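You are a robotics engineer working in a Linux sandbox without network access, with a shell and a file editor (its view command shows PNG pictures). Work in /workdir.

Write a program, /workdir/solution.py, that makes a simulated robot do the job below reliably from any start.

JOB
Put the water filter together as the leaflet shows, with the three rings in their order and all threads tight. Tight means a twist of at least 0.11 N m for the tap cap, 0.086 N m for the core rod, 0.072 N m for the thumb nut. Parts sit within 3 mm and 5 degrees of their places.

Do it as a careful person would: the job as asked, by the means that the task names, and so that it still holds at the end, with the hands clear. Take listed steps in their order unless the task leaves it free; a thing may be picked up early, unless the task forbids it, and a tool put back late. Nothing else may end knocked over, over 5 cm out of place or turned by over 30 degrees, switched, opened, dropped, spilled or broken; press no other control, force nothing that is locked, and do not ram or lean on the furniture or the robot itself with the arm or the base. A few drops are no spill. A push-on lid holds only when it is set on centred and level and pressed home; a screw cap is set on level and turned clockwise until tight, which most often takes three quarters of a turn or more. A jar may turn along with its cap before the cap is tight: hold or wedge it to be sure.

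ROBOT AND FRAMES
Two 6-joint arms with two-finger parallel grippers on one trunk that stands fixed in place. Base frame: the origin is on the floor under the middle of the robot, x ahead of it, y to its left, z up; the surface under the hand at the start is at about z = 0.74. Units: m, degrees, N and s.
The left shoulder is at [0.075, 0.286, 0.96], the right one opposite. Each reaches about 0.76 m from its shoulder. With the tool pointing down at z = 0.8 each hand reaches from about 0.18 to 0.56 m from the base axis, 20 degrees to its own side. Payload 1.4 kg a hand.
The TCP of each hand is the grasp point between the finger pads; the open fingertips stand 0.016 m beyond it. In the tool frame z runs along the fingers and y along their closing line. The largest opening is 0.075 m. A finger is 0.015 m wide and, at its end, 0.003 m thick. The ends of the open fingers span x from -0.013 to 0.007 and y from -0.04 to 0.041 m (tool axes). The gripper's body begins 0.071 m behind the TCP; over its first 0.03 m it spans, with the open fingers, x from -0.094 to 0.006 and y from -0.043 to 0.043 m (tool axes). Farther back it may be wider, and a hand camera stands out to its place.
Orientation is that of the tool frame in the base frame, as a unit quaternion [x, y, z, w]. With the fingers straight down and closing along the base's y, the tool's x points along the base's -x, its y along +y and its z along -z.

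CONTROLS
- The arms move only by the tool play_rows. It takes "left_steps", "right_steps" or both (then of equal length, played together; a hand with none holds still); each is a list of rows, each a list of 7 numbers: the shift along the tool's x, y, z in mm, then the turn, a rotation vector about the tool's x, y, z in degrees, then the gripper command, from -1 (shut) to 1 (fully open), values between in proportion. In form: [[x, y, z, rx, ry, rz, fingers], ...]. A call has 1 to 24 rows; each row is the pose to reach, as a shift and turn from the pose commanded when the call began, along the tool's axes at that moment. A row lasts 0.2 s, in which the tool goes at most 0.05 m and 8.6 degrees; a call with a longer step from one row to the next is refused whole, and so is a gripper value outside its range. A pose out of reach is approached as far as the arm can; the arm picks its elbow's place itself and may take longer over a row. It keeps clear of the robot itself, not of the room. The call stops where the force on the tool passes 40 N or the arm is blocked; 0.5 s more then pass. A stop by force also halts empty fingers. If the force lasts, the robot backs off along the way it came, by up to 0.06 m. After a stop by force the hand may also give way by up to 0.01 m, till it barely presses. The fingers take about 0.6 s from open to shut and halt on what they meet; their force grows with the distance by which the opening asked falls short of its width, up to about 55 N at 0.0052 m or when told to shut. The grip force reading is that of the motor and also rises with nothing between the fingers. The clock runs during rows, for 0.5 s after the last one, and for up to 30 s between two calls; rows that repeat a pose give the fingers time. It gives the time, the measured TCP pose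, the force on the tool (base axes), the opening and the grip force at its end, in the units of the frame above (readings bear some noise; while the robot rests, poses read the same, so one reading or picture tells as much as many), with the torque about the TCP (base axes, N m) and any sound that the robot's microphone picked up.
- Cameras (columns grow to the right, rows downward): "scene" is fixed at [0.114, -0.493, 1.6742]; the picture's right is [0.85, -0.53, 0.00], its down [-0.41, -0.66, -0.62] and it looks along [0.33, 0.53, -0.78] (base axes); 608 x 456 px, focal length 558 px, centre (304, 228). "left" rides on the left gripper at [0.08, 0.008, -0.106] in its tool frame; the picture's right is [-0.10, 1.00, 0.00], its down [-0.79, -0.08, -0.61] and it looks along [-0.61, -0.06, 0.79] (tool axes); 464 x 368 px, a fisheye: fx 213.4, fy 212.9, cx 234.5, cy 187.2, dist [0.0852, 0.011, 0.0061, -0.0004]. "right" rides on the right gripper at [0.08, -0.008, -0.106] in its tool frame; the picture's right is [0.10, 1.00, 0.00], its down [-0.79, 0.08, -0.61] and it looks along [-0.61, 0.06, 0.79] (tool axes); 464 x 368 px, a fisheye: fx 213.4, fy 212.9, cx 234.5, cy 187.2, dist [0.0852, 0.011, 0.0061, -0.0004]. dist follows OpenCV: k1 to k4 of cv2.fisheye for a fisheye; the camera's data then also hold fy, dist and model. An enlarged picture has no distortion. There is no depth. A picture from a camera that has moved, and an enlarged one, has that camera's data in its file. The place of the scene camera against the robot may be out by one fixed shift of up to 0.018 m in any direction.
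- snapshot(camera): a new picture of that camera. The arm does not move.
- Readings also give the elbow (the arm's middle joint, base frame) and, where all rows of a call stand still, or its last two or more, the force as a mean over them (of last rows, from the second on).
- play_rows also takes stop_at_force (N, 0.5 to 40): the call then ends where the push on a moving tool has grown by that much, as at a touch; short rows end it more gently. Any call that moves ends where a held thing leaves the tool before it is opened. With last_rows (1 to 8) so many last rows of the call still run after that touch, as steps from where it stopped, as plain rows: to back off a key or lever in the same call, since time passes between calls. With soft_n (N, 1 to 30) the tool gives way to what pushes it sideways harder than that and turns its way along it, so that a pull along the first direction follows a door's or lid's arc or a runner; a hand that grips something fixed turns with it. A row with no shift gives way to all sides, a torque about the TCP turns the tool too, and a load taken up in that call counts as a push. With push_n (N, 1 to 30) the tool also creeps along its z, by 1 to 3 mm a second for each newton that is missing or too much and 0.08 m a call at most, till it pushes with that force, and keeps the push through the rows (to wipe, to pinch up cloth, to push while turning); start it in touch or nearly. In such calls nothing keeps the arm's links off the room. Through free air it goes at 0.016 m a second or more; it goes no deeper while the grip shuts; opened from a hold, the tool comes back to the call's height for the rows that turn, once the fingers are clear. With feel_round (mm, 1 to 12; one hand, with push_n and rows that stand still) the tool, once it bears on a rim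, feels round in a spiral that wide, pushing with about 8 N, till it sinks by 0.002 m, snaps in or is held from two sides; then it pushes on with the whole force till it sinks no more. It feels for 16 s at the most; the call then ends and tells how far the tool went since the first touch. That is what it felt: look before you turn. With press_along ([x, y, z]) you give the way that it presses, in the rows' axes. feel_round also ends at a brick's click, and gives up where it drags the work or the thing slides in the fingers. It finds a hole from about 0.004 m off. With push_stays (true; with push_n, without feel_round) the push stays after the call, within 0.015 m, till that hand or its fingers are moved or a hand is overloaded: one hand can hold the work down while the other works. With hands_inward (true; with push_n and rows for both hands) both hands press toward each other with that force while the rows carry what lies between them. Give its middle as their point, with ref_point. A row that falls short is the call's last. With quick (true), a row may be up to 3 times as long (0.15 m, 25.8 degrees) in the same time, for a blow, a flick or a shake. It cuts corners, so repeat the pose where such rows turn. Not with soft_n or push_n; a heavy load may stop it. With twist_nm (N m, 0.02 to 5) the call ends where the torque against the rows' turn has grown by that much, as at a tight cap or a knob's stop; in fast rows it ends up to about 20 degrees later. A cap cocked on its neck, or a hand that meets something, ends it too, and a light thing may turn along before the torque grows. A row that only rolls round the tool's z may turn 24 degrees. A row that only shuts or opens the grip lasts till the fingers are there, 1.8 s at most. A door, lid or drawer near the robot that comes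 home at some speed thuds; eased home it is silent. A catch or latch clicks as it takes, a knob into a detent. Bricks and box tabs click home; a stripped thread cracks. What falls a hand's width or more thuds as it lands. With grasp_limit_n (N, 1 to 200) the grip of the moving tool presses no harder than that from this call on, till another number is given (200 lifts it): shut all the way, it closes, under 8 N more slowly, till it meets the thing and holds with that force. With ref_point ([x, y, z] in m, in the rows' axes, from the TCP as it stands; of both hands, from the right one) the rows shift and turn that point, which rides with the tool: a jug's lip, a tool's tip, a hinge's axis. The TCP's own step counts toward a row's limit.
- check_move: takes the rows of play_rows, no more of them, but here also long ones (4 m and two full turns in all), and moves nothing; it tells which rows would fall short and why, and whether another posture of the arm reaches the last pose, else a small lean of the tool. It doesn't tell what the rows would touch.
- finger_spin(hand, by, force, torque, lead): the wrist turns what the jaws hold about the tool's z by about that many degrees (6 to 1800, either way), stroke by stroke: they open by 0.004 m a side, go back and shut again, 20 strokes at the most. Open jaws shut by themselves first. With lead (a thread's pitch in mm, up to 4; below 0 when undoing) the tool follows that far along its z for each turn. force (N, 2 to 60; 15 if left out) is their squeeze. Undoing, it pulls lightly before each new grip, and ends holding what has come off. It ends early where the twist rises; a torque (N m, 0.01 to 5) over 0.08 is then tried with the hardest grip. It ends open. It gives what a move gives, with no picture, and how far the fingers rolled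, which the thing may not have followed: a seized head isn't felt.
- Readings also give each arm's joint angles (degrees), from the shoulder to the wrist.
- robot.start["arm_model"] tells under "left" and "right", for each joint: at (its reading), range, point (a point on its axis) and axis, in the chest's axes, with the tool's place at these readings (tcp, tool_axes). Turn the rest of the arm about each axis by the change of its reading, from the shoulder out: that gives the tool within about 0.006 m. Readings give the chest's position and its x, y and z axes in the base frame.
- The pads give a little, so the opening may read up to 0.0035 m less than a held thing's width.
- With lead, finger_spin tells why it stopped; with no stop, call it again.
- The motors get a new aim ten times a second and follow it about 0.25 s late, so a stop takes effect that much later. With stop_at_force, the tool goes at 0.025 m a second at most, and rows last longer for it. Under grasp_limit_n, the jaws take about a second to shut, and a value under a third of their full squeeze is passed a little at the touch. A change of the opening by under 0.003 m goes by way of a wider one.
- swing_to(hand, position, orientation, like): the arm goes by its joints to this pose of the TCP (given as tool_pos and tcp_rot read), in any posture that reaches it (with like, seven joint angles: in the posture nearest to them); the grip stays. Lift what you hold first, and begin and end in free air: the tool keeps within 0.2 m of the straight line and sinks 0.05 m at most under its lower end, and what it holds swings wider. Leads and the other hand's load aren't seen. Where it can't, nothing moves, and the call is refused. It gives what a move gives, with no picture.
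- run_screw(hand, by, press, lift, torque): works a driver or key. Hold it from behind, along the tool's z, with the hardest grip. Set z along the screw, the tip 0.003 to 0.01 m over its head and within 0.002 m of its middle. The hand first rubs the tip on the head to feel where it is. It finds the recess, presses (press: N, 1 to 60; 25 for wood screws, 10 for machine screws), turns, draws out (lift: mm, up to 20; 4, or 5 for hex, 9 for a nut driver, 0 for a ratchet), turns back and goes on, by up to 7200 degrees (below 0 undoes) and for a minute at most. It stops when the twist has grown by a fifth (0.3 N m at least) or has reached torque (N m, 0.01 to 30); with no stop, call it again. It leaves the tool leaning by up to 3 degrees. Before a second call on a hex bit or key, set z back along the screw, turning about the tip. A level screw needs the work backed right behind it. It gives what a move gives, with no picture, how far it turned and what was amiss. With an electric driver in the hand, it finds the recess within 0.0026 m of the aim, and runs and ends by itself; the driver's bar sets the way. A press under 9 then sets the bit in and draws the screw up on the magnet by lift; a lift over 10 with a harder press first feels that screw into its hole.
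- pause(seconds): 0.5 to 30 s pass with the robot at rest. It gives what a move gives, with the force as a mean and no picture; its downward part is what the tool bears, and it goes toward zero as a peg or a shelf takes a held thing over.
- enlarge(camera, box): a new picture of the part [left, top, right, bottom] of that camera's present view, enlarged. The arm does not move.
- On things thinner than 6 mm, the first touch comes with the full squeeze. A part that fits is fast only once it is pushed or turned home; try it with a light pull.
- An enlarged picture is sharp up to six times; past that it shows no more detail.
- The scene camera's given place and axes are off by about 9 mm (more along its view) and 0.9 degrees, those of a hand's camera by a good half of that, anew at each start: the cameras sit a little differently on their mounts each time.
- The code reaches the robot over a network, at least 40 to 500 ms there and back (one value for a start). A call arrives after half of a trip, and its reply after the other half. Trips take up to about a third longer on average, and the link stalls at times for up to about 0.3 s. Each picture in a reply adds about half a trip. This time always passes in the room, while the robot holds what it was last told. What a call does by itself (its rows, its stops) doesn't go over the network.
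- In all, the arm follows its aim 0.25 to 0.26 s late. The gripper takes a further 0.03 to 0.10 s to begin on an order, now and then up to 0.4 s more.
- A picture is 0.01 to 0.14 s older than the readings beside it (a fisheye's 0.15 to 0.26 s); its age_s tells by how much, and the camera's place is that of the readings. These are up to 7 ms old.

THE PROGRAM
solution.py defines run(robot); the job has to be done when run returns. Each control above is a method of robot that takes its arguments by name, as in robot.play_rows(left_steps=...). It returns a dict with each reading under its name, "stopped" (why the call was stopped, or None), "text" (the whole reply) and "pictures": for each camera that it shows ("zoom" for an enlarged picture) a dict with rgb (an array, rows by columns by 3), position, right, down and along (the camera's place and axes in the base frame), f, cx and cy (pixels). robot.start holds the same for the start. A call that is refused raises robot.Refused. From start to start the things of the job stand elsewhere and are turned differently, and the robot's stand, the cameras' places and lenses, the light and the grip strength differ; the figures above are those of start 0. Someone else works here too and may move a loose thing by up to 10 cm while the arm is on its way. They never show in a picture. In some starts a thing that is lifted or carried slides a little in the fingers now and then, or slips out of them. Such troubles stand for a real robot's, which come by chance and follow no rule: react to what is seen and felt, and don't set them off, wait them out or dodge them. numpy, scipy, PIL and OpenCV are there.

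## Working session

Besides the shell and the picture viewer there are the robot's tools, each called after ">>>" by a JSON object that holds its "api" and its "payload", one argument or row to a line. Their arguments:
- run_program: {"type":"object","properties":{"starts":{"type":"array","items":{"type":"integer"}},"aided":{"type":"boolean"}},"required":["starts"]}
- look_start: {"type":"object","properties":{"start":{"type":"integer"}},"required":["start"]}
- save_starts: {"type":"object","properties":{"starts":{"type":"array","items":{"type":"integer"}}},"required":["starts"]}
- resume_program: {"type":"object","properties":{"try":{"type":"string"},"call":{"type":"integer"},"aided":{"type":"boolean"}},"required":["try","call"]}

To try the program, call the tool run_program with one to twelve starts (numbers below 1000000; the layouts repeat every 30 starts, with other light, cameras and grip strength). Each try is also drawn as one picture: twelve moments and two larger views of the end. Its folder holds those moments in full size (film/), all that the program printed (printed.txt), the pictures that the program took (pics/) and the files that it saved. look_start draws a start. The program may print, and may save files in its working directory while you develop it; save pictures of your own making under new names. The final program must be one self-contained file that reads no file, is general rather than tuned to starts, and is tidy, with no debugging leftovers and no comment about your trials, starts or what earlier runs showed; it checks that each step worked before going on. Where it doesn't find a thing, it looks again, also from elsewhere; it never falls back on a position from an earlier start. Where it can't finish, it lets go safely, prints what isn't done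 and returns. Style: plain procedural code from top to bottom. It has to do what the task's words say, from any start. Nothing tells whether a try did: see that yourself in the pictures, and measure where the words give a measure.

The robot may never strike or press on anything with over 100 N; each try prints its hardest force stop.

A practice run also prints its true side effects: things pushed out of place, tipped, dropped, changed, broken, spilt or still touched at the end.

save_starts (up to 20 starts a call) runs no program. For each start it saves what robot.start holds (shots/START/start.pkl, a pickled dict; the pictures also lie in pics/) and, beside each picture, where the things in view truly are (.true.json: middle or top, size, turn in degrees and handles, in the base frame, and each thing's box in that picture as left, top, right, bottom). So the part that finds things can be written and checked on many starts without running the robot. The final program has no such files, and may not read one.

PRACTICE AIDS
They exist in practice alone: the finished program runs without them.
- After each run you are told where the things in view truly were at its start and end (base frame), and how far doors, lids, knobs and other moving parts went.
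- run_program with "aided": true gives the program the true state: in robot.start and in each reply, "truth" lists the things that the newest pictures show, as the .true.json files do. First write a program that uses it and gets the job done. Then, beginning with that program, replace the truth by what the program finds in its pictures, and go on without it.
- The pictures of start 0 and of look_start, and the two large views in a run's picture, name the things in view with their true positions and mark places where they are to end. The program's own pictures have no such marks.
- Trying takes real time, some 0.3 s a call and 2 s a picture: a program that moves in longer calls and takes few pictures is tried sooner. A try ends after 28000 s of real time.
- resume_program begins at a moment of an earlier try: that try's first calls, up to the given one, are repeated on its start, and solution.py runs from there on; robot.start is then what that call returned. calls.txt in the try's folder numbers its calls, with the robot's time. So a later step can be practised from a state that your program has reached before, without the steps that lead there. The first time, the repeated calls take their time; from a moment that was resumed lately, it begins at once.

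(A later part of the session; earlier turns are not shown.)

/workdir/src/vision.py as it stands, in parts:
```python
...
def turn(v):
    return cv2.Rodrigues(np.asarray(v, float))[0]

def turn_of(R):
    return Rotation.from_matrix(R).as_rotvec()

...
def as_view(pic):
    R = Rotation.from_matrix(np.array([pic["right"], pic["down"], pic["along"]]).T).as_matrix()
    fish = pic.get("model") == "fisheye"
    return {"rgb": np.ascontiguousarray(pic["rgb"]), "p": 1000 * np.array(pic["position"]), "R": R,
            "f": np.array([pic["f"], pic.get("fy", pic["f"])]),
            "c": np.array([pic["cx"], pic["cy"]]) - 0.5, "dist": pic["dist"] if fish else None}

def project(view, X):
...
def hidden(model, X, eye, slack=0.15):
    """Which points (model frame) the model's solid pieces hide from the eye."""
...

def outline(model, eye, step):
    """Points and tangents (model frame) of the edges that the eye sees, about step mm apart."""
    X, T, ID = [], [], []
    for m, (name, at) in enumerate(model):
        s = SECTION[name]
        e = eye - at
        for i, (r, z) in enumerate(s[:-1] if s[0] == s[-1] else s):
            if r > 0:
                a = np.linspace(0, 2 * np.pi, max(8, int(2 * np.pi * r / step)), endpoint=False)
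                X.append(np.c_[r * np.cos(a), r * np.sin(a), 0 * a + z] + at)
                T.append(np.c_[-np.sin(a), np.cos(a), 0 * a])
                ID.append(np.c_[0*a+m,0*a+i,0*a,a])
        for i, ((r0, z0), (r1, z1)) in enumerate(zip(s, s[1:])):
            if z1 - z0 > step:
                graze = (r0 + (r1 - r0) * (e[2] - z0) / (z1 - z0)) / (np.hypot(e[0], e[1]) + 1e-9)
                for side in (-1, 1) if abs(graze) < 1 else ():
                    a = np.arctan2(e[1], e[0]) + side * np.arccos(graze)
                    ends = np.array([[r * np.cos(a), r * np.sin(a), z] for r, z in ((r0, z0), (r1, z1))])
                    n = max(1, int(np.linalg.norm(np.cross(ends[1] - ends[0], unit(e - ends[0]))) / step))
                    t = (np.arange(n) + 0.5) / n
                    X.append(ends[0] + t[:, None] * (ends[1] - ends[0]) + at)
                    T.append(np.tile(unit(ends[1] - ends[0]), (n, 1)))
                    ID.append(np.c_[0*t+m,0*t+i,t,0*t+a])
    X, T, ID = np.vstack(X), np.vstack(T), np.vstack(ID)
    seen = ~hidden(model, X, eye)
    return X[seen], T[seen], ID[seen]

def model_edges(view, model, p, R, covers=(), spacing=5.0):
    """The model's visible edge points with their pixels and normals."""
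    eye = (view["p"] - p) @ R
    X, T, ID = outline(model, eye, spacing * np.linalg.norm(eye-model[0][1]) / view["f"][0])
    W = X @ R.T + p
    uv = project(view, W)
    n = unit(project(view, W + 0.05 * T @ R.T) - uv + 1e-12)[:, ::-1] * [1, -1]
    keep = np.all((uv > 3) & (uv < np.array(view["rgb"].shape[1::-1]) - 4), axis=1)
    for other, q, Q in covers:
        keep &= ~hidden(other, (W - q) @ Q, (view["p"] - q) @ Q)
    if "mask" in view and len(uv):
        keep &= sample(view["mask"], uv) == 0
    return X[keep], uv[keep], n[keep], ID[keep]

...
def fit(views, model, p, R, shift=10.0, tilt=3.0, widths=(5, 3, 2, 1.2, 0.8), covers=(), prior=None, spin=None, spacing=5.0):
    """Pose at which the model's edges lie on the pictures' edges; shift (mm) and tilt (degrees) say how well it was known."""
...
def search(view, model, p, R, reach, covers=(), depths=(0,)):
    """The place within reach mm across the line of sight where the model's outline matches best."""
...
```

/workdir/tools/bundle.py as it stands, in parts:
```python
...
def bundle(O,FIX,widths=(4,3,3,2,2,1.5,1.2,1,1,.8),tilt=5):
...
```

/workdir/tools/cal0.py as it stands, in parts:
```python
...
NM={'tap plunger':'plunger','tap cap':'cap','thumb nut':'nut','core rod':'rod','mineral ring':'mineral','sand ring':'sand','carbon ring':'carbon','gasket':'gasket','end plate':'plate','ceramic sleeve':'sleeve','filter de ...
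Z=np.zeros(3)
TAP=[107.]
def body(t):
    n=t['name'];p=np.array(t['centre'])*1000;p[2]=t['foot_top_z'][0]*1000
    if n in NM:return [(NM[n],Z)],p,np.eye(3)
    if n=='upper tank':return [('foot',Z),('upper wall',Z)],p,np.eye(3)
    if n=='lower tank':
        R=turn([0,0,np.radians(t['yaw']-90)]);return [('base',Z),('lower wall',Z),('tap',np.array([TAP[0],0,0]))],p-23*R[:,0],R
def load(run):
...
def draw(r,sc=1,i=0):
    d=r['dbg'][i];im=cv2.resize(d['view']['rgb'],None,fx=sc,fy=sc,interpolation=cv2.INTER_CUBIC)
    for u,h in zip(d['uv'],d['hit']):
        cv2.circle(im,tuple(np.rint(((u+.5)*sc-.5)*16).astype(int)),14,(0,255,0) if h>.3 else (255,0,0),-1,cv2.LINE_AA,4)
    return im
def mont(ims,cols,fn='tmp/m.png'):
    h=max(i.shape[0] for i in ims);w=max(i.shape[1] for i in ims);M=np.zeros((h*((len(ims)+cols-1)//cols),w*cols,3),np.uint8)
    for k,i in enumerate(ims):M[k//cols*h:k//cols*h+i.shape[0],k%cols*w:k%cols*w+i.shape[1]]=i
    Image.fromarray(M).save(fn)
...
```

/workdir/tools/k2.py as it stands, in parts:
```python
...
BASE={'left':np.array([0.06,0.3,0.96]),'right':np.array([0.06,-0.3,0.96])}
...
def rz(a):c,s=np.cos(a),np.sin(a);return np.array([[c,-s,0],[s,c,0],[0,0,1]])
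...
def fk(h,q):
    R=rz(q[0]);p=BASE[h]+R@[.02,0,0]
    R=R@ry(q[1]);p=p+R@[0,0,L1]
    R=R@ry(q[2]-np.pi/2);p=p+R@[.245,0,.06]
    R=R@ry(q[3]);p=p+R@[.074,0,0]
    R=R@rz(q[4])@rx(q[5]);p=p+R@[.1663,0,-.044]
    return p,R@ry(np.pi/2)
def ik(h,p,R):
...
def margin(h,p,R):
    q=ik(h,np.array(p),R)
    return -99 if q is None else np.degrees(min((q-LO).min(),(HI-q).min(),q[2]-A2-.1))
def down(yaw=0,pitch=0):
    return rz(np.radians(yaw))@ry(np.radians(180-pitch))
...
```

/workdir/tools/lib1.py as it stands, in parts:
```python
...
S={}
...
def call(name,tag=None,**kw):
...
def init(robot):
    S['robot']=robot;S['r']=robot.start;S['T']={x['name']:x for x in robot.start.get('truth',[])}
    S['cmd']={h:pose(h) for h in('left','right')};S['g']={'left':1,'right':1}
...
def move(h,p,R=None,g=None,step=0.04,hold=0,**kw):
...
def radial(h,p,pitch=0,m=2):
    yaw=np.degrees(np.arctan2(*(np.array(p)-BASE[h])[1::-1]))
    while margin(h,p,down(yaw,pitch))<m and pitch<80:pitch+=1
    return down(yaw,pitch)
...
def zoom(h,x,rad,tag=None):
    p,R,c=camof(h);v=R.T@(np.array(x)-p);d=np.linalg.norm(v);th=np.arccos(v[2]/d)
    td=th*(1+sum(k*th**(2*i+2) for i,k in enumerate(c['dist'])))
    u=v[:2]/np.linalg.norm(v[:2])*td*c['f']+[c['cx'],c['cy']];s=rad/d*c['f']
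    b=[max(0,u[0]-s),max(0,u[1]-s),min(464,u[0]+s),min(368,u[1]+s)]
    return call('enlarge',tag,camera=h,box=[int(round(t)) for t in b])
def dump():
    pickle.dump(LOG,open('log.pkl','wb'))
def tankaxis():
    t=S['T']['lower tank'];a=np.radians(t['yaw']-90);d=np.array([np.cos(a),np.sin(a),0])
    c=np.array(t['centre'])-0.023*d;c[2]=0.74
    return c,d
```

```bash
cd /workdir && python3 - <<'EOF'
import re
s=open('src/shapes.py').read()
s=re.sub(r'"base": .*','"base": [(0, 0), (72, 0), (70, 35), (66, 39), (8, 39), (8, 129), (4, 129), (4, 165.4), (3, 167), (0, 167)],',s)
s=re.sub(r'"lower wall": .*','"lower wall": [(65, 39), (65, 135), (62.5, 135)],',s)
s=re.sub(r'"tap": .*','"tap": [(0, 22), (4.8, 22), (10.5, 39), (10.5, 70), (7.5, 70), (6.5, 68.5), (6.5, 45), (0, 45)],',s)
open('src/shapes.py','w').write(s)
s=open('src/vision.py').read()
s=s.replace("def outline(model, eye, step):","def outline(model, eye, angle):").replace("        e = eye - at\n","        e = eye - at\n        step = angle * np.linalg.norm(e - [0, 0, s[-2][1]])\n").replace('spacing * np.linalg.norm(eye-model[0][1]) / view["f"][0]','spacing / view["f"][0]')
open('src/vision.py','w').write(s)
EOF
sed -i 's/TAP=\[107.\]/TAP=[107.7]/' tools/cal0.py
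cat > tools/cal2.py <<'EOF'
from cal0 import *
res={}
for run in ['004_start0','004_start5','004_start7','004_start11']:
    V,T=load('runs/'+run)
    W=[]
    for n,t in T.items():
        if n in NM or 'tank' in n:
            m,p,R=body(t);W+=[(a,p+R@b) for a,b in m]
    prev={}
    for i,v in enumerate(V):
        if v['dist'] is None or v['tag']=='survey':continue
        z=[u for u in V[:i] if u['tag']==v['tag']][0]
        m,p,R=body(T[v['tag']]);h=v['cam']
        D=z['R']@prev[h]@z['R'].T if h in prev else np.eye(3)
        r=fit([z],m,search(z,m,p,D@R,35,depths=(-8,0,8)),D@R,shift=10,tilt=3,spin=.01)
        D=r['R']@R.T
        Wm=[(a,b-p) for a,b in W if np.linalg.norm(b-p)<330]
        g=cv2.cvtColor(v['rgb'],cv2.COLOR_RGB2GRAY);mk=np.zeros(g.shape,np.uint8)
        cv2.fillPoly(mk,[np.array([[185,145],[170,255],[280,255],[275,145],[300,145],[385,260],[330,368],[120,368],[65,255],[160,145]])],1);v['mask']=mk
        best=None
        for yaw in (-4,-2,0,2,4):
            r2=fit([v],Wm,r['p'],turn([0,0,np.radians(yaw)])@D,shift=30,tilt=10,widths=(4,3,2,1.2,.8,.6),spacing=4)
            if best is None or r2['score']>best['score']:best=r2
        D=best['R'];prev[h]=v['R'].T@D@v['R']
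        cp=p+D.T@(v['p']-best['p']);cR=D.T@v['R']
        res.setdefault((run,h),[]).append(dict(p=v['p'],R=v['R'],tp=cp,tR=cR,read=v['read'],score=best['score']))
        tcp=np.array(v['read'][h+'_tool_pos'])*1000;Rt=Rotation.from_quat(v['read'][h+'_tcp_rot']).as_matrix()
        print(run,h,f"{v['tag']:15s}",round(best['score'],2),'tcp err(tool)',Rt.T@(cp+D.T@(tcp-v['p'])-tcp),'rot(tool)',Rt.T@np.degrees(turn_of(D.T)),v['read'][h+'_joint angles'])
pickle.dump(res,open('tmp/cams.pkl','wb'))
EOF
time python3 tools/cal2.py
```

```text
004_start0 left end plate       0.57 tcp err(tool) [-4.52  9.35 -1.12] rot(tool) [ 0.36 -1.96  3.34] [-18.8, -0.7, 0.0, 111.3, 54.9, 90.5, 0.2]
004_start0 left filter deck     0.56 tcp err(tool) [-3.74  5.84 -1.26] rot(tool) [-0.48 -2.86  3.42] [18.2, -4.7, 0.0, 115.4, 54.5, 89.6, -0.5]
004_start0 left filter lid      0.61 tcp err(tool) [-1.31  3.69 -1.82] rot(tool) [-0.41 -2.84  3.41] [12.3, 25.9, 0.0, 78.4, 60.6, 90.1, 0.4]
004_start0 left upper tank      0.66 tcp err(tool) [-2.41  6.56 -1.73] rot(tool) [ 0.01 -2.79  3.35] [-10.0, 26.0, 0.0, 78.6, 60.4, 90.4, 0.3]
004_start0 right core rod        0.64 tcp err(tool) [ 3.33 -1.84 -1.49] rot(tool) [ 0.06 -0.66 -1.82] [1.7, 29.2, 0.0, 73.3, 62.7, 89.9, -0.1]
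004_start0 right ceramic sleeve  0.61 tcp err(tool) [ 2.19 -1.19 -0.04] rot(tool) [ 0.33 -0.82 -1.81] [21.8, 36.0, 0.0, 62.4, 66.1, 89.7, -0.2]
004_start0 right tap cap         0.69 tcp err(tool) [ 3.61  0.54 -0.38] rot(tool) [-0.32 -0.81 -2.07] [-23.7, 0.1, 0.0, 110.4, 55.0, 90.0, -0.1]
004_start0 right thumb nut       0.56 tcp err(tool) [0.98 0.44 1.76] rot(tool) [ 0.73 -0.35 -1.97] [63.7, 11.8, 0.0, 97.6, 55.3, 89.9, 0.2]
004_start0 right tap plunger     0.56 tcp err(tool) [1.12 3.17 0.67] rot(tool) [ 0.56 -0.65 -2.41] [43.2, 11.1, 0.0, 98.4, 55.4, 90.0, 0.3]
004_start0 right gasket          0.6 tcp err(tool) [ 3.24  2.85 -0.43] rot(tool) [ 0.3  -1.04 -2.42] [30.6, 11.2, 0.0, 98.6, 55.5, 90.2, 0.2]
004_start0 right sand ring       0.57 tcp err(tool) [ 3.43  1.21 -1.02] rot(tool) [ 0.02 -0.96 -2.15] [4.9, 11.4, 0.0, 98.5, 55.5, 90.5, 0.2]
004_start0 right carbon ring     0.6 tcp err(tool) [ 3.71 -2.03 -0.04] rot(tool) [ 0.19 -0.77 -1.78] [8.0, 36.0, 0.0, 62.5, 65.9, 90.5, 0.3]
004_start0 right mineral ring    0.57 tcp err(tool) [ 1.73  0.73 -0.85] rot(tool) [ 0.37 -0.97 -2.  ] [33.2, -8.3, 0.0, 118.0, 55.8, 89.7, -0.3]
004_start0 right lower tank      0.53 tcp err(tool) [ 1.7  -0.62  1.81] rot(tool) [ 0.57 -0.45 -1.99] [37.7, 54.2, 0.0, 28.4, 75.8, 89.9, 0.1]
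004_start5 left end plate       0.52 tcp err(tool) [3.67 0.82 1.99] rot(tool) [0.76 3.24 0.08] [-6.1, -8.5, 0.0, 118.6, 55.7, 89.9, -0.1]
004_start5 left filter deck     0.55 tcp err(tool) [6.57 7.94 1.31] rot(tool) [ 0.67  2.88 -0.05] [24.7, -6.6, 0.0, 117.2, 54.8, 90.0, 0.3]
004_start5 left filter lid      0.62 tcp err(tool) [6.09 4.39 1.  ] rot(tool) [0.65 2.9  0.3 ] [18.8, 28.7, 0.0, 74.4, 61.5, 89.9, -0.2]
004_start5 left upper tank      0.64 tcp err(tool) [5.18 0.16 2.01] rot(tool) [0.72 3.03 0.35] [-2.9, 25.8, 0.0, 79.6, 60.2, 90.0, -0.4]
004_start5 right core rod        0.64 tcp err(tool) [6.08 1.14 3.28] rot(tool) [0.37 2.39 1.75] [-4.1, 30.0, 0.0, 72.4, 63.2, 89.9, 0.0]
004_start5 right ceramic sleeve  0.6 tcp err(tool) [ 13.06 -10.17   3.21] rot(tool) [1.49 2.47 1.79] [60.6, 22.6, 0.0, 84.4, 58.7, 89.6, 0.3]
004_start5 right tap cap         0.62 tcp err(tool) [ 5.86 -1.26  3.23] rot(tool) [0.58 2.39 1.72] [6.0, 30.5, 0.0, 71.6, 62.5, 90.1, -0.3]
004_start5 right thumb nut       0.7 tcp err(tool) [7.69 4.94 3.85] rot(tool) [0.04 2.55 1.85] [-35.2, -11.5, 0.0, 121.1, 56.0, 90.3, -0.7]
004_start5 right tap plunger     0.55 tcp err(tool) [ 9.28 -8.49  2.53] rot(tool) [1.04 1.93 1.95] [34.8, -13.3, 0.0, 122.0, 56.0, 89.9, 0.6]
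004_start5 right gasket          0.58 tcp err(tool) [7.37 0.18 2.74] rot(tool) [0.34 1.97 1.8 ] [-7.5, -5.0, 0.0, 115.7, 54.7, 90.0, -0.4]
004_start5 right sand ring       0.7 tcp err(tool) [6.83 3.56 3.94] rot(tool) [0.13 2.43 1.74] [-18.8, 24.4, 0.0, 80.9, 59.3, 90.1, -0.4]
004_start5 right carbon ring     0.6 tcp err(tool) [ 11.36 -11.91   1.28] rot(tool) [0.91 2.61 1.89] [53.6, 7.2, 0.0, 103.3, 55.0, 89.5, 0.2]
004_start5 right mineral ring    0.64 tcp err(tool) [6.4  1.28 3.51] rot(tool) [0.66 2.35 1.82] [-5.1, 36.3, 0.0, 62.5, 65.7, 90.1, -0.3]
004_start5 right lower tank      0.55 tcp err(tool) [ 9.73 -7.92  3.31] rot(tool) [1.03 2.47 1.89] [35.9, 35.8, 0.0, 63.3, 62.3, 89.9, 0.2]
004_start7 left end plate       0.42 tcp err(tool) [ 3.32 -3.58  2.55] rot(tool) [-0.28  4.3  -1.47] [-2.7, 15.5, 0.0, 92.7, 57.2, 90.0, -0.2]
004_start7 left filter deck     0.42 tcp err(tool) [8.82 4.22 5.05] rot(tool) [ 0.15  3.27 -1.41] [20.3, 17.7, 0.0, 90.0, 57.1, 89.8, 0.2]
004_start7 left filter lid      0.47 tcp err(tool) [ 8.69 -0.1   5.98] rot(tool) [ 0.19  3.26 -1.11] [15.5, 35.9, 0.0, 62.9, 65.5, 89.9, 0.0]
004_start7 left upper tank      0.48 tcp err(tool) [ 7.11 -4.27  5.97] rot(tool) [ 0.32  3.48 -1.3 ] [-1.7, 36.5, 0.0, 62.3, 65.9, 90.0, -0.4]
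004_start7 right core rod        0.65 tcp err(tool) [13.97 -1.38 -3.69] rot(tool) [-0.04  2.33  0.17] [-3.0, 36.3, 0.0, 62.3, 67.0, 90.0, 0.2]
004_start7 right ceramic sleeve  0.62 tcp err(tool) [17.51 -8.64 -2.21] rot(tool) [0.77 2.75 0.33] [40.2, 25.5, 0.0, 80.1, 60.2, 89.7, 0.3]
004_start7 right tap cap         0.65 tcp err(tool) [14.85 -4.14 -3.42] rot(tool) [0.51 2.39 0.19] [15.9, 36.1, 0.0, 62.2, 66.1, 90.0, -0.1]
004_start7 right thumb nut       0.74 tcp err(tool) [13.82 -1.08 -3.36] rot(tool) [0.06 2.34 0.17] [-7.6, 31.5, 0.0, 71.0, 63.3, 90.2, -0.1]
004_start7 right tap plunger     0.67 tcp err(tool) [14.88 -6.07 -3.2 ] rot(tool) [0.43 2.31 0.39] [15.0, 14.0, 0.0, 95.1, 56.5, 90.1, 0.3]
004_start7 right gasket          0.65 tcp err(tool) [14.03 -2.34 -3.3 ] rot(tool) [0.07 2.2  0.21] [-0.9, 7.2, 0.0, 103.1, 55.1, 90.1, 0.0]
004_start7 right sand ring       0.76 tcp err(tool) [13.82  2.88 -4.55] rot(tool) [0.05 2.27 0.29] [-27.4, 8.0, 0.0, 101.9, 55.0, 90.1, -0.4]
004_start7 right carbon ring     0.65 tcp err(tool) [14.06 -4.44 -3.4 ] rot(tool) [0.   2.21 0.47] [-0.1, 36.1, 0.0, 63.2, 65.1, 89.9, 0.3]
004_start7 right mineral ring    0.67 tcp err(tool) [14.93 -4.99 -3.12] rot(tool) [0.26 2.19 0.52] [5.9, 28.4, 0.0, 75.8, 61.2, 89.8, 0.3]
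004_start7 right lower tank      0.58 tcp err(tool) [19.3  -7.02 -0.81] rot(tool) [0.61 2.62 0.17] [28.5, 55.7, 0.0, 29.0, 63.9, 90.2, 0.5]
004_start11 left end plate       0.62 tcp err(tool) [ -5.82 -15.46   0.37] rot(tool) [-0.53 -4.21 -0.05] [52.4, 3.6, 0.0, 106.7, 54.1, 89.7, -0.1]
004_start11 left filter deck     0.55 tcp err(tool) [-1.35 -2.63 -0.77] rot(tool) [-0.38 -4.23 -0.13] [2.9, -9.5, 0.0, 119.4, 54.4, 90.3, 0.3]
004_start11 left filter lid      0.59 tcp err(tool) [ 0.7  -4.22  0.05] rot(tool) [-0.38 -3.7  -0.29] [11.2, 25.2, 0.0, 79.9, 59.6, 90.0, -0.4]
004_start11 left upper tank      0.67 tcp err(tool) [-0.6   0.48  0.12] rot(tool) [-0.33 -3.69 -0.05] [-10.3, 25.4, 0.0, 79.4, 59.8, 90.1, 0.0]
004_start11 right core rod        0.64 tcp err(tool) [-0.92  0.71 -7.5 ] rot(tool) [-0.25 -4.71  5.49] [2.0, 30.0, 0.0, 72.0, 63.6, 90.1, 0.3]
004_start11 right ceramic sleeve  0.74 tcp err(tool) [ 0.02  2.27 -7.61] rot(tool) [-0.43 -4.88  5.16] [1.0, 36.1, 0.0, 62.7, 66.0, 90.0, 0.1]
004_start11 right tap cap         0.7 tcp err(tool) [-2.36 -3.28 -8.11] rot(tool) [-0.72 -5.1   5.33] [-15.2, 17.7, 0.0, 90.4, 57.1, 90.5, 0.4]
004_start11 right thumb nut       0.64 tcp err(tool) [ 0.74  7.01 -6.29] rot(tool) [-0.21 -4.67  5.23] [20.2, 35.9, 0.0, 62.7, 66.1, 89.8, -0.2]
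004_start11 right tap plunger     0.69 tcp err(tool) [-4.01 -6.37 -6.97] rot(tool) [-0.94 -5.25  5.37] [-26.5, 0.0, 0.0, 110.7, 54.6, 90.3, 0.3]
004_start11 right gasket          0.66 tcp err(tool) [-4.51 17.97 -2.75] rot(tool) [ 0.08 -4.22  5.18] [55.8, 6.6, 0.0, 104.0, 54.6, 89.7, -0.1]
004_start11 right sand ring       0.61 tcp err(tool) [ 0.05  4.75 -7.65] rot(tool) [-0.25 -5.12  5.27] [9.6, 8.8, 0.0, 102.0, 54.9, 90.3, 0.1]
004_start11 right carbon ring     0.63 tcp err(tool) [-0.32 12.62 -6.05] rot(tool) [ 0.01 -4.94  5.16] [34.6, 7.9, 0.0, 102.4, 54.7, 89.8, -0.6]
004_start11 right mineral ring    0.61 tcp err(tool) [ 1.26  8.52 -7.14] rot(tool) [-0.22 -4.9   5.31] [20.6, 21.2, 0.0, 85.3, 58.1, 90.1, 0.2]
004_start11 right lower tank      0.56 tcp err(tool) [-3.23 13.09 -7.58] rot(tool) [-0.   -5.14  5.17] [40.7, 48.5, 0.0, 38.2, 72.9, 89.9, -0.2]
real	0m22.759s
user	0m22.787s
sys	0m0.130s
```

```bash
cd /workdir && cat > tools/cal3.py <<'EOF'
from cal0 import *
import k2
from scipy.optimize import least_squares
res=pickle.load(open('tmp/cams.pkl','rb'))
for (run,h),O in res.items():
    O=O[:-1] if h=='right' else O
    Ms=[];Ps=[]
    for o in O:
        tcp=np.array(o['read'][h+'_tool_pos'])*1000;Rt=Rotation.from_quat(o['read'][h+'_tcp_rot']).as_matrix()
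        Ms.append(Rt.T@o['R']);Ps.append(Rt.T@(o['p']-tcp))
    M=Rotation.from_matrix(Ms).mean().as_matrix();P=np.median(Ps,0)
    if run=='004_start0':print(h,np.round(M,4).tolist(),P)
    if h=='left':continue
    Q=[k2.ik(h,(o['p']-o['R']@M.T@P)/1000,o['R']@M.T) for o in O]
    sig=np.r_[[15]*3,[1.]*3,[2.]*6,[3]*3,[.3]*3]
    def f(x):
        out=[]
        for o,q in zip(O,Q):
            p,R=k2.fk(h,q+np.radians(x[6:12]));B=turn(np.radians(x[3:6]));b=k2.BASE[h]
            p=(B@(p-b)+b)*1000+x[:3];R=B@R
            cp=p+R@(P+x[12:15]);cR=R@turn(np.radians(x[15:18]))@M
            far=np.array([0,-150,200.])
            out.append(np.r_[R.T@(cp+cR@far-o['tp']-o['tR']@far),R.T@np.degrees(turn_of(cR@o['tR'].T))*4])
        return np.r_[np.concatenate(out),x/sig*.6]
    r=least_squares(f,np.zeros(18));e=r.fun[:-18].reshape(-1,6)/[1,1,1,4,4,4]
    print(run,h,r.x,'\n  rms',e.std(0),'\n   y',e[:,1],'\n  dq1',np.sign(np.diff([q[0] for q in Q])))
EOF
python3 tools/cal3.py
cat > tmp/a.py <<'EOF'
import sys;sys.path.insert(0,'tools')
from cal0 import *
ims=[]
for h in('left','right'):
  for s in (0,5,7,11):
    v=as_view(pickle.load(open(f'shots/{s}/start.pkl','rb'))['pictures'][h]);st=pickle.load(open(f'shots/{s}/start.pkl','rb'))
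    tcp=np.array(st[h+'_tool_pos'])*1000;Rt=Rotation.from_quat(st[h+'_tcp_rot']).as_matrix()
    X=np.array([[x,y,z] for y in(-37.5,37.5) for x,z in [(0,16),(0,0),(7,0),(-13,0),(6,-71),(-94,-71)]])
    im=draw({'dbg':[dict(view=v,uv=project(v,X@Rt.T+tcp),hit=np.zeros(len(X)))]},2)
    ims.append(im[270:680,240:700])
mont(ims,4)
EOF
python3 tmp/a.py
```

```text
left [[-0.0953, -0.7879, -0.6084], [0.9955, -0.0759, -0.0576], [-0.0008, -0.6112, 0.7915]] [  79.56    6.97 -106.2 ]
right [[0.0989, -0.7872, -0.6087], [0.9951, 0.0777, 0.0611], [-0.0008, -0.6117, 0.7911]] [  79.47   -8.56 -107.19]
004_start0 right [-2.51  1.8  -2.78  0.08 -0.78 -0.17 -0.67  0.92 -0.57 -0.31  0.21 -2.64  4.46  4.8  -1.63  0.06 -0.12 -0.17] 
  rms [0.47 0.99 0.43 0.05 0.15 0.22] 
   y [ 0.77  0.32 -0.53  0.55 -1.36 -1.51 -0.74  0.8   1.52] 
  dq1 [ 1. -1.  1. -1. -1. -1.  1.  1.]
004_start5 right [11.55 -0.9  -3.2   0.23 -0.75  0.09  0.35  0.69  0.34  2.14 -0.78  2.15  6.22 -2.12 -1.17 -0.02 -0.13  0.08] 
  rms [0.26 0.35 0.48 0.16 0.18 0.13] 
   y [-0.66 -0.08  0.07  0.26 -0.12 -0.13 -0.23  0.58  0.4 ] 
  dq1 [ 1. -1. -1.  1. -1. -1.  1. -1.]
004_start7 right [ 9.22 -1.78 -1.06 -0.27 -0.8   0.    0.01  0.6   0.11  2.67  0.05  0.35 11.92 -1.5  -2.55 -0.03 -0.28  0.03] 
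  rms [0.25 0.65 0.49 0.15 0.08 0.14] 
   y [-1.13  0.28 -0.56 -0.27  0.71 -0.36 -0.25  0.83  0.81] 
  dq1 [ 1. -1. -1.  1. -1. -1.  1.  1.]
004_start11 right [-18.09  -4.16  -1.64  -0.36  -0.79  -0.05  -0.18   0.77  -1.27  -3.5    0.62   5.12   4.08   1.04  -1.85  -0.01  -0.21   0.09] 
  rms [0.41 0.55 0.3  0.08 0.18 0.09] 
   y [ 1.11 -0.82 -0.18  0.44  0.04  0.31 -0.18 -0.1  -0.66] 
  dq1 [-1. -1.  1. -1.  1. -1.  1. -1.]
```

View /workdir/tmp/m.png

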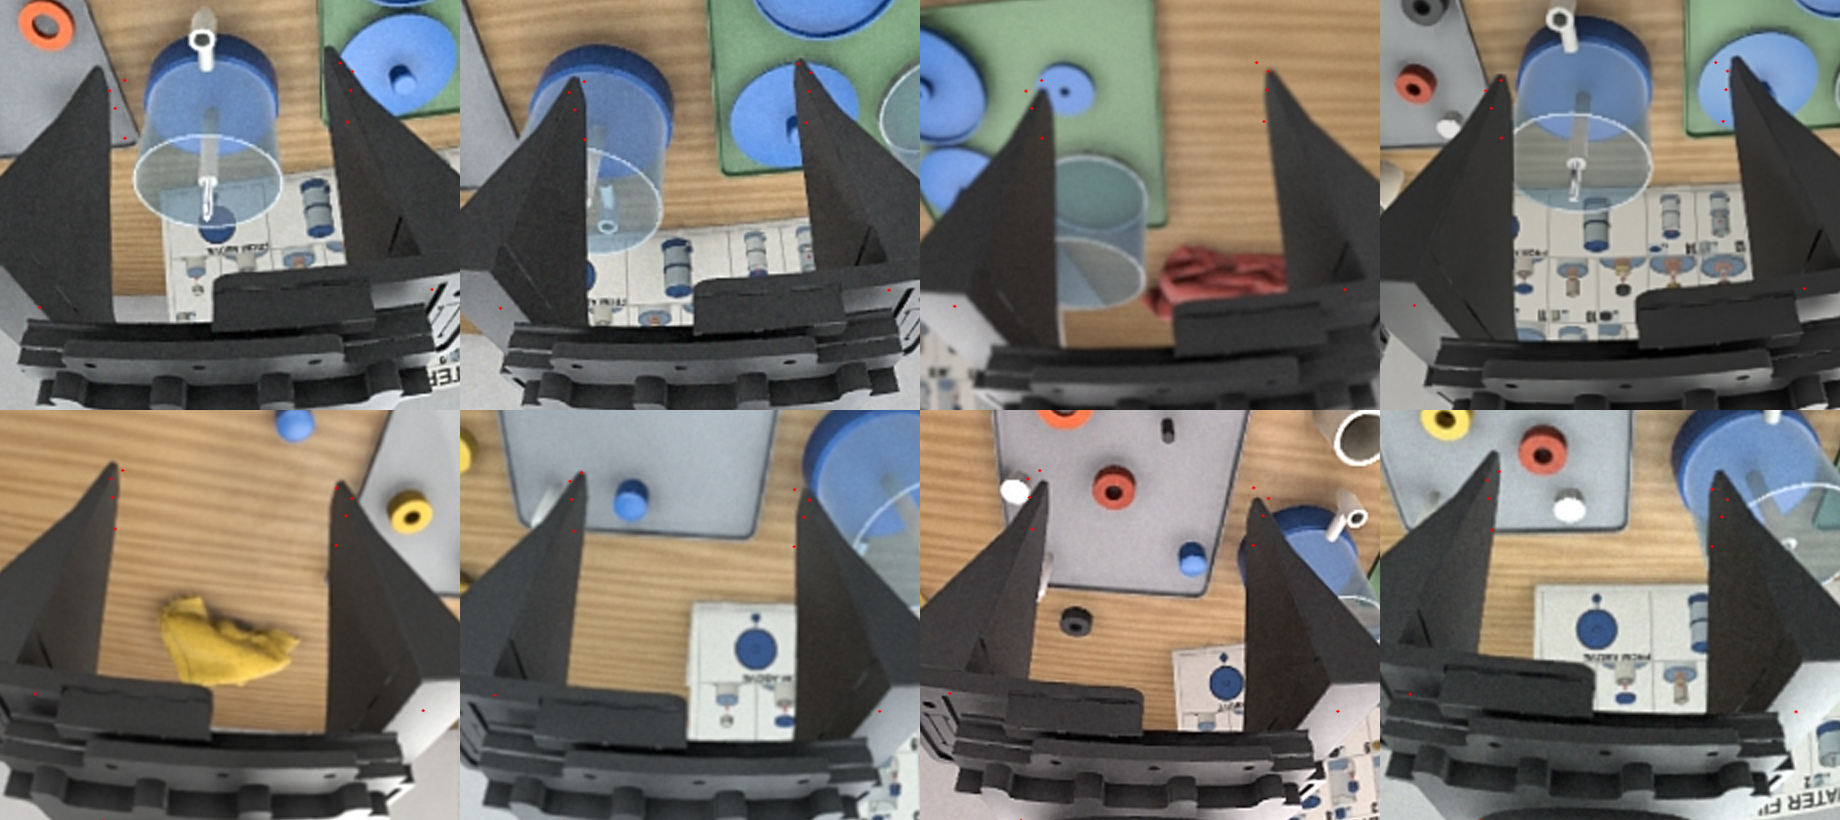

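```bash
cd /workdir
cat tools/k2.py tools/lib1.py > solution.py; cat >> solution.py <<'EOF'
def run(robot):
  init(robot);t0=time.time();sys.stdout=open('out.txt','w')
  try:
    park={'left':([0.27,0.42,1.0],down(25,10)),'right':([0.27,-0.42,1.0],down(-25,10))}
    move('left',*park['left']);move('right',*park['right'])
    for h,s in(('left',-1),('right',1)):
        for g in(1,0,-1):
            move(h,*park[h],g=g,hold=3)
            call('enlarge',f'fingers{g}',camera=h,box=[160,140,310,250] if g==1 else [180,140,290,230])
        S['g'][h]=1
        for a,r,z,yaw,pit in [(0,.33,.97,0,10),(25,.30,.96,60,5),(45,.33,.97,-60,10),(50,.38,1.0,0,30),(45,.40,.98,50,30),(40,.42,.98,-50,30),(20,.45,.93,0,35),(5,.30,.90,-50,20),(40,.45,1.08,0,40)]:
            p=BASE[h]+r*np.array([np.cos(np.radians(a)),s*np.sin(np.radians(a)),0]);p[2]=z
            move(h,p,down(s*(a+yaw),pit),hold=4)
            call('snapshot','pose',camera=h)
        move(h,*park[h])
    move('right',[.33,-.06,.97],down(0,0))
    move('left',[.34,.06,1.0],down(-90,55),hold=3)
    call('snapshot','side',camera='left');zoom('left',[.36,-.06,1.02],.09,'side');zoom('left',[.335,-.04,.975],.03,'side')
    move('left',*park['left'])
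    c,d=tankaxis();p=c+[0,0,.122];R=radial('right',p+[0,0,.07],30,3)
    move('right',p+[0,0,.07],R,g=0.3)
    move('right',p,R,step=.02,hold=2)
    call('snapshot','grasp',camera='right')
    move('right',p,R,g=-1,hold=2)
    call('snapshot','grasp',camera='right')
    move('right',p+[0,0,.03],R,step=.01,hold=3)
    call('snapshot','grasp',camera='right')
    p=p+[-.065,0,0];R=rz(.6)@R
    move('right',p+[0,0,.03],R,step=.01,hold=3)
    move('right',p+[0,0,-.003],R,step=.005,hold=3)
    move('right',p,R,g=0.3,hold=2)
    move('right',p+[0,0,.08],R,step=.02)
    call('snapshot','grasp',camera='right')
  finally:
    dump();print(time.time()-t0,t0);sys.stdout.flush()
EOF
python3 - <<'EOF'
import sys;sys.path.insert(0,'/workdir/tools')
from k2 import *
for h,s in(('left',-1),('right',1)):
  for a,r,z,yaw,pit in [(0,.33,.97,0,10),(25,.30,.96,60,5),(45,.33,.97,-60,10),(50,.38,1.0,0,30),(45,.40,.98,50,30),(40,.42,.98,-50,30),(20,.45,.93,0,35),(5,.30,.90,-50,20),(40,.45,1.08,0,40)]:
    p=BASE[h]+r*np.array([np.cos(np.radians(a)),s*np.sin(np.radians(a)),0]);p[2]=z
    print(round(margin(h,p,down(s*(a+yaw),pit))),end=' ')
print(margin('right',[.33,-.06,.97],down(0,0)),margin('left',[.34,.06,1.0],down(-90,55)))
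for z in (.82,.93,.98):
  for r in (.3,.35,.4,.45,.5):
    out=[]
    for pit in (0,10,20,30,40):
        ok=[y for y in range(-150,151,5) if margin('right',[.06+r,-.3,z],down(y,pit))>3]
        out.append(f'p{pit}:{min(map(abs,ok))}..{max(ok)}' if ok else f'p{pit}:-')
    print(z,r,*out)
EOF
```

```text
22 19 18 40 29 28 60 43 34 22 19 18 40 29 28 60 43 34 7.897616447910995 39.928657831714865
0.82 0.3 p0:0..120 p10:0..115 p20:0..110 p30:0..100 p40:0..95
0.82 0.35 p0:0..120 p10:0..115 p20:0..110 p30:0..105 p40:0..95
0.82 0.4 p0:0..120 p10:0..115 p20:0..110 p30:0..105 p40:0..95
0.82 0.45 p0:0..120 p10:0..115 p20:0..110 p30:0..105 p40:0..100
0.82 0.5 p0:60..115 p10:0..115 p20:0..110 p30:0..95 p40:0..90
0.93 0.3 p0:0..120 p10:0..115 p20:0..110 p30:0..100 p40:0..95
0.93 0.35 p0:0..120 p10:0..115 p20:0..110 p30:0..105 p40:0..95
0.93 0.4 p0:0..120 p10:0..115 p20:0..110 p30:0..100 p40:0..90
0.93 0.45 p0:70..120 p10:0..115 p20:0..95 p30:0..90 p40:0..85
0.93 0.5 p0:- p10:- p20:0..65 p30:0..75 p40:0..75
0.98 0.3 p0:0..120 p10:0..115 p20:0..105 p30:0..95 p40:0..85
0.98 0.35 p0:0..120 p10:0..115 p20:0..100 p30:0..90 p40:0..85
0.98 0.4 p0:80..120 p10:0..95 p20:0..85 p30:0..85 p40:0..80
0.98 0.45 p0:- p10:- p20:0..70 p30:0..75 p40:0..75
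0.98 0.5 p0:- p10:- p20:0..25 p30:0..60 p40:0..65
```

>>> {"api": "run_program", "payload": {
  "starts": [2,3,6,12,14,19],
  "aided": true
}}

```text
start 2: the program ran to its end; ended at 113 s after 70 calls; force stops 0; side effects: none; picture: runs/006_start2/film.png
truly, at the start (base frame, m): lower tank middle [0.484, 0.064, 0.823], turned -92.0 degrees; tap plunger middle [0.351, 0.14, 0.758], turned -87.0 degrees; filter deck middle [0.43, 0.27, 0.755], turned -93.0 degrees; gasket middle [0.529, -0.241, 0.748], turned -170.0 degrees; mineral ring middle [0.361, -0.06, 0.754], turned 93.0 degrees; sand ring middle [0.448, -0.151, 0.754], turned 140.0 degrees; carbon ring middle [0.605, -0.366, 0.75], turned 79.0 degrees; ceramic sleeve middle [0.598, -0.061, 0.776], turned -14.0 degrees; end plate middle [0.399, 0.444, 0.748], turned 68.0 degrees; upper tank middle [0.544, 0.422, 0.803], turned 86.0 degrees; filter lid middle [0.58, 0.262, 0.762], turned -93.0 degrees; tap cap middle [0.673, -0.336, 0.753], turned -101.0 degrees; core rod middle [0.585, -0.233, 0.787], turned 90.0 degrees; thumb nut middle [0.337, 0.041, 0.75], turned -126.0 degrees; green tray middle [0.509, 0.344, 0.746], turned -93.0 degrees
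truly, at the end (base frame, m): lower tank middle [0.426, 0.037, 0.823], turned -52.0 degrees; tap plunger middle [0.351, 0.14, 0.758], turned -87.0 degrees; filter deck middle [0.43, 0.27, 0.755], turned -93.0 degrees; gasket middle [0.529, -0.241, 0.748], turned -170.0 degrees; mineral ring middle [0.361, -0.06, 0.754], turned 93.0 degrees; sand ring middle [0.448, -0.151, 0.754], turned 140.0 degrees; carbon ring middle [0.605, -0.366, 0.75], turned 79.0 degrees; ceramic sleeve middle [0.598, -0.061, 0.776], turned -14.0 degrees; end plate middle [0.399, 0.444, 0.748], turned 68.0 degrees; upper tank middle [0.544, 0.422, 0.803], turned 86.0 degrees; filter lid middle [0.58, 0.262, 0.762], turned -93.0 degrees; tap cap middle [0.673, -0.336, 0.753], turned -101.0 degrees; core rod middle [0.585, -0.233, 0.787], turned 90.0 degrees; thumb nut middle [0.337, 0.041, 0.75], turned -126.0 degrees; grey tray middle [0.485, -0.155, 0.746], turned -90.0 degrees; green tray middle [0.509, 0.344, 0.746], turned -93.0 degrees

start 3: the program ran to its end; ended at 111 s after 70 calls; force stops 0; side effects: none; picture: runs/006_start3/film.png
truly, at the start (base frame, m): lower tank middle [0.483, 0.03, 0.823], turned -93.0 degrees; tap plunger middle [0.448, -0.307, 0.762], turned 137.0 degrees; filter deck middle [0.36, 0.217, 0.755], turned -90.0 degrees; gasket middle [0.332, -0.392, 0.744], turned -134.0 degrees; mineral ring middle [0.258, -0.263, 0.75], turned 36.0 degrees; sand ring middle [0.303, -0.005, 0.75], turned 48.0 degrees; carbon ring middle [0.341, -0.184, 0.754], turned -64.0 degrees; ceramic sleeve middle [0.637, -0.275, 0.772], turned 167.0 degrees; end plate middle [0.355, 0.398, 0.748], turned -172.0 degrees; upper tank middle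 [0.51, 0.373, 0.803], turned -90.0 degrees; filter lid middle [0.51, 0.217, 0.762], turned -90.0 degrees; tap cap middle [0.592, -0.416, 0.753], turned -34.0 degrees; core rod middle [0.535, -0.283, 0.787], turned 90.0 degrees; thumb nut middle [0.481, -0.163, 0.754], turned -174.0 degrees; grey tray middle [0.435, -0.205, 0.746], turned -90.0 degrees; green tray middle [0.435, 0.295, 0.746], turned -90.0 degrees
truly, at the end (base frame, m): lower tank middle [0.434, 0.0, 0.823], turned -58.0 degrees; tap plunger middle [0.448, -0.307, 0.762], turned 137.0 degrees; filter deck middle [0.36, 0.217, 0.755], turned -90.0 degrees; gasket middle [0.332, -0.392, 0.744], turned -134.0 degrees; mineral ring middle [0.258, -0.263, 0.75], turned 36.0 degrees; sand ring middle [0.303, -0.005, 0.75], turned 48.0 degrees; carbon ring middle [0.341, -0.184, 0.754], turned -64.0 degrees; ceramic sleeve middle [0.637, -0.275, 0.772], turned 167.0 degrees; end plate middle [0.355, 0.398, 0.748], turned -172.0 degrees; upper tank middle [0.51, 0.373, 0.803], turned -90.0 degrees; filter lid middle [0.51, 0.217, 0.762], turned -90.0 degrees; tap cap middle [0.592, -0.416, 0.753], turned -34.0 degrees; core rod middle [0.535, -0.283, 0.787], turned 90.0 degrees; thumb nut middle [0.481, -0.163, 0.754], turned -174.0 degrees; grey tray middle [0.435, -0.205, 0.746], turned -90.0 degrees; green tray middle [0.435, 0.295, 0.746], turned -90.0 degrees

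start 6: the program ran to its end; ended at 108 s after 70 calls; force stops 0; side effects: none; picture: runs/006_start6/film.png
truly, at the start (base frame, m): lower tank middle [0.513, -0.031, 0.823], turned -93.0 degrees; tap plunger middle [0.274, -0.2, 0.758], turned 164.0 degrees; filter deck middle [0.343, 0.162, 0.755], turned -90.0 degrees; gasket middle [0.686, -0.251, 0.744], turned 161.0 degrees; mineral ring middle [0.555, -0.157, 0.754], turned 61.0 degrees; sand ring middle [0.318, -0.317, 0.754], turned -119.0 degrees; carbon ring middle [0.319, -0.064, 0.75], turned -38.0 degrees; ceramic sleeve middle [0.427, -0.164, 0.776], turned 145.0 degrees; end plate middle [0.293, 0.331, 0.748], turned -172.0 degrees; upper tank middle [0.491, 0.319, 0.803], turned -90.0 degrees; filter lid middle [0.493, 0.163, 0.762], turned -90.0 degrees; tap cap middle [0.436, -0.488, 0.753], turned 98.0 degrees; core rod middle [0.535, -0.333, 0.787], turned 90.0 degrees; thumb nut middle [0.449, -0.335, 0.754], turned 0.0 degrees; grey tray middle [0.435, -0.255, 0.746], turned -90.0 degrees; green tray middle [0.417, 0.24, 0.746], turned -90.0 degrees
truly, at the end (base frame, m): lower tank middle [0.452, -0.049, 0.823], turned -59.0 degrees; tap plunger middle [0.274, -0.2, 0.758], turned 164.0 degrees; filter deck middle [0.343, 0.162, 0.755], turned -90.0 degrees; gasket middle [0.686, -0.251, 0.744], turned 161.0 degrees; mineral ring middle [0.555, -0.157, 0.754], turned 61.0 degrees; sand ring middle [0.318, -0.317, 0.754], turned -119.0 degrees; carbon ring middle [0.319, -0.064, 0.75], turned -38.0 degrees; ceramic sleeve middle [0.427, -0.164, 0.776], turned 145.0 degrees; end plate middle [0.293, 0.331, 0.748], turned -172.0 degrees; upper tank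 middle [0.491, 0.319, 0.803], turned -90.0 degrees; filter lid middle [0.493, 0.163, 0.762], turned -90.0 degrees; tap cap middle [0.436, -0.488, 0.753], turned 98.0 degrees; core rod middle [0.535, -0.333, 0.787], turned 90.0 degrees; thumb nut middle [0.449, -0.335, 0.754], turned 0.0 degrees; grey tray middle [0.435, -0.255, 0.746], turned -90.0 degrees; leaflet middle [0.74, 0.1, 0.873], turned -87.0 degrees

start 12: the program ran to its end; ended at 119 s after 70 calls; force stops 0; side effects: none; picture: runs/006_start12/film.png
truly, at the start (base frame, m): lower tank middle [0.472, 0.038, 0.823], turned -94.0 degrees; tap plunger middle [0.22, 0.055, 0.758], turned -9.0 degrees; filter deck middle [0.31, 0.217, 0.755], turned -90.0 degrees; gasket middle [0.327, -0.293, 0.748], turned 139.0 degrees; mineral ring middle [0.419, -0.267, 0.754], turned 177.0 degrees; sand ring middle [0.275, 0.057, 0.75], turned 88.0 degrees; carbon ring middle [0.271, -0.116, 0.754], turned 62.0 degrees; ceramic sleeve middle [0.521, -0.372, 0.772], turned 96.0 degrees; end plate middle [0.262, 0.348, 0.748], turned 139.0 degrees; upper tank middle [0.46, 0.373, 0.803], turned -90.0 degrees; filter lid middle [0.46, 0.217, 0.762], turned -90.0 degrees; tap cap middle [0.484, -0.21, 0.757], turned 159.0 degrees; core rod middle [0.485, -0.283, 0.787], turned 90.0 degrees; thumb nut middle [0.562, -0.254, 0.75], turned 11.0 degrees; grey tray middle [0.385, -0.205, 0.746], turned -90.0 degrees; green tray middle [0.385, 0.295, 0.746], turned -90.0 degrees
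truly, at the end (base frame, m): lower tank middle [0.41, 0.021, 0.823], turned -58.0 degrees; tap plunger middle [0.22, 0.055, 0.758], turned -9.0 degrees; filter deck middle [0.31, 0.217, 0.755], turned -90.0 degrees; gasket middle [0.327, -0.293, 0.748], turned 139.0 degrees; mineral ring middle [0.419, -0.267, 0.754], turned 177.0 degrees; sand ring middle [0.275, 0.057, 0.75], turned 88.0 degrees; carbon ring middle [0.271, -0.116, 0.754], turned 62.0 degrees; ceramic sleeve middle [0.521, -0.372, 0.772], turned 96.0 degrees; end plate middle [0.262, 0.348, 0.748], turned 139.0 degrees; upper tank middle [0.46, 0.373, 0.803], turned -90.0 degrees; filter lid middle [0.46, 0.217, 0.762], turned -90.0 degrees; tap cap middle [0.484, -0.21, 0.757], turned 159.0 degrees; core rod middle [0.485, -0.283, 0.787], turned 90.0 degrees; thumb nut middle [0.562, -0.254, 0.75], turned 11.0 degrees; green tray middle [0.385, 0.295, 0.746], turned -90.0 degrees; leaflet middle [0.719, 0.122, 0.873], turned -96.0 degrees

start 14: the program ran to its end; ended at 105 s after 70 calls; force stops 0; side effects: none; picture: runs/006_start14/film.png
truly, at the start (base frame, m): lower tank middle [0.487, -0.021, 0.823], turned -91.0 degrees; tap plunger middle [0.271, -0.163, 0.758], turned 180.0 degrees; filter deck middle [0.36, 0.167, 0.755], turned -90.0 degrees; gasket middle [0.339, -0.27, 0.748], turned 9.0 degrees; mineral ring middle [0.299, -0.01, 0.75], turned -140.0 degrees; sand ring middle [0.475, -0.471, 0.75], turned -132.0 degrees; carbon ring middle [0.476, -0.177, 0.754], turned -179.0 degrees; ceramic sleeve middle [0.632, -0.262, 0.772], turned -46.0 degrees; end plate middle [0.387, 0.363, 0.748], turned 95.0 degrees; upper tank middle [0.51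, 0.323, 0.803], turned -90.0 degrees; filter lid middle [0.51, 0.167, 0.762], turned -90.0 degrees; tap cap middle [0.326, -0.482, 0.753], turned 6.0 degrees; core rod middle [0.535, -0.333, 0.787], turned 90.0 degrees; thumb nut middle [0.544, -0.226, 0.754], turned 84.0 degrees; grey tray middle [0.435, -0.255, 0.746], turned -90.0 degrees; green tray middle [0.435, 0.245, 0.746], turned -90.0 degrees
truly, at the end (base frame, m): lower tank middle [0.428, -0.054, 0.823], turned -59.0 degrees; tap plunger middle [0.271, -0.163, 0.758], turned 180.0 degrees; filter deck middle [0.36, 0.167, 0.755], turned -90.0 degrees; gasket middle [0.339, -0.27, 0.748], turned 9.0 degrees; mineral ring middle [0.299, -0.01, 0.75], turned -140.0 degrees; sand ring middle [0.475, -0.471, 0.75], turned -132.0 degrees; carbon ring middle [0.476, -0.177, 0.754], turned -179.0 degrees; ceramic sleeve middle [0.632, -0.262, 0.772], turned -46.0 degrees; end plate middle [0.387, 0.363, 0.748], turned 95.0 degrees; upper tank middle [0.51, 0.323, 0.803], turned -90.0 degrees; filter lid middle [0.51, 0.167, 0.762], turned -90.0 degrees; tap cap middle [0.326, -0.482, 0.753], turned 6.0 degrees; core rod middle [0.535, -0.333, 0.787], turned 90.0 degrees; thumb nut middle [0.544, -0.226, 0.754], turned 84.0 degrees; grey tray middle [0.435, -0.255, 0.746], turned -90.0 degrees; green tray middle [0.435, 0.245, 0.746], turned -90.0 degrees

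start 19: the program ran to its end; ended at 132 s after 70 calls; force stops 0; side effects: none; picture: runs/006_start19/film.png
truly, at the start (base frame, m): lower tank middle [0.448, 0.08, 0.823], turned -87.0 degrees; tap plunger middle [0.422, -0.02, 0.758], turned 3.0 degrees; filter deck middle [0.292, 0.269, 0.755], turned -91.0 degrees; gasket middle [0.667, -0.151, 0.744], turned -143.0 degrees; mineral ring middle [0.389, -0.201, 0.754], turned -141.0 degrees; sand ring middle [0.302, -0.22, 0.754], turned -2.0 degrees; carbon ring middle [0.278, -0.33, 0.75], turned -72.0 degrees; ceramic sleeve middle [0.475, -0.08, 0.776], turned -90.0 degrees; end plate middle [0.286, 0.46, 0.748], turned 38.0 degrees; upper tank middle [0.445, 0.422, 0.803], turned -91.0 degrees; filter lid middle [0.442, 0.266, 0.762], turned -91.0 degrees; tap cap middle [0.246, 0.045, 0.753], turned -117.0 degrees; core rod middle [0.485, -0.233, 0.787], turned 90.0 degrees; thumb nut middle [0.497, -0.344, 0.75], turned 174.0 degrees; grey tray middle [0.385, -0.155, 0.746], turned -90.0 degrees; green tray middle [0.368, 0.346, 0.746], turned -91.0 degrees
truly, at the end (base frame, m): lower tank middle [0.392, 0.062, 0.823], turned -52.0 degrees; tap plunger middle [0.422, -0.02, 0.758], turned 3.0 degrees; filter deck middle [0.292, 0.269, 0.755], turned -91.0 degrees; gasket middle [0.667, -0.151, 0.744], turned -143.0 degrees; mineral ring middle [0.389, -0.201, 0.754], turned -141.0 degrees; sand ring middle [0.302, -0.22, 0.754], turned -2.0 degrees; carbon ring middle [0.278, -0.33, 0.75], turned -72.0 degrees; ceramic sleeve middle [0.475, -0.08, 0.776], turned -90.0 degrees; end plate middle [0.286, 0.46, 0.748], turned 38.0 degrees; upper tank middle [0.445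, 0.422, 0.803], turned -91.0 degrees; filter lid middle [0.442, 0.266, 0.762], turned -91.0 degrees; tap cap middle [0.246, 0.045, 0.753], turned -117.0 degrees; core rod middle [0.485, -0.233, 0.787], turned 90.0 degrees; thumb nut middle [0.497, -0.344, 0.75], turned 174.0 degrees; green tray middle [0.368, 0.346, 0.746], turned -91.0 degrees; grey tray middle [0.385, -0.155, 0.746], turned -90.0 degrees
```

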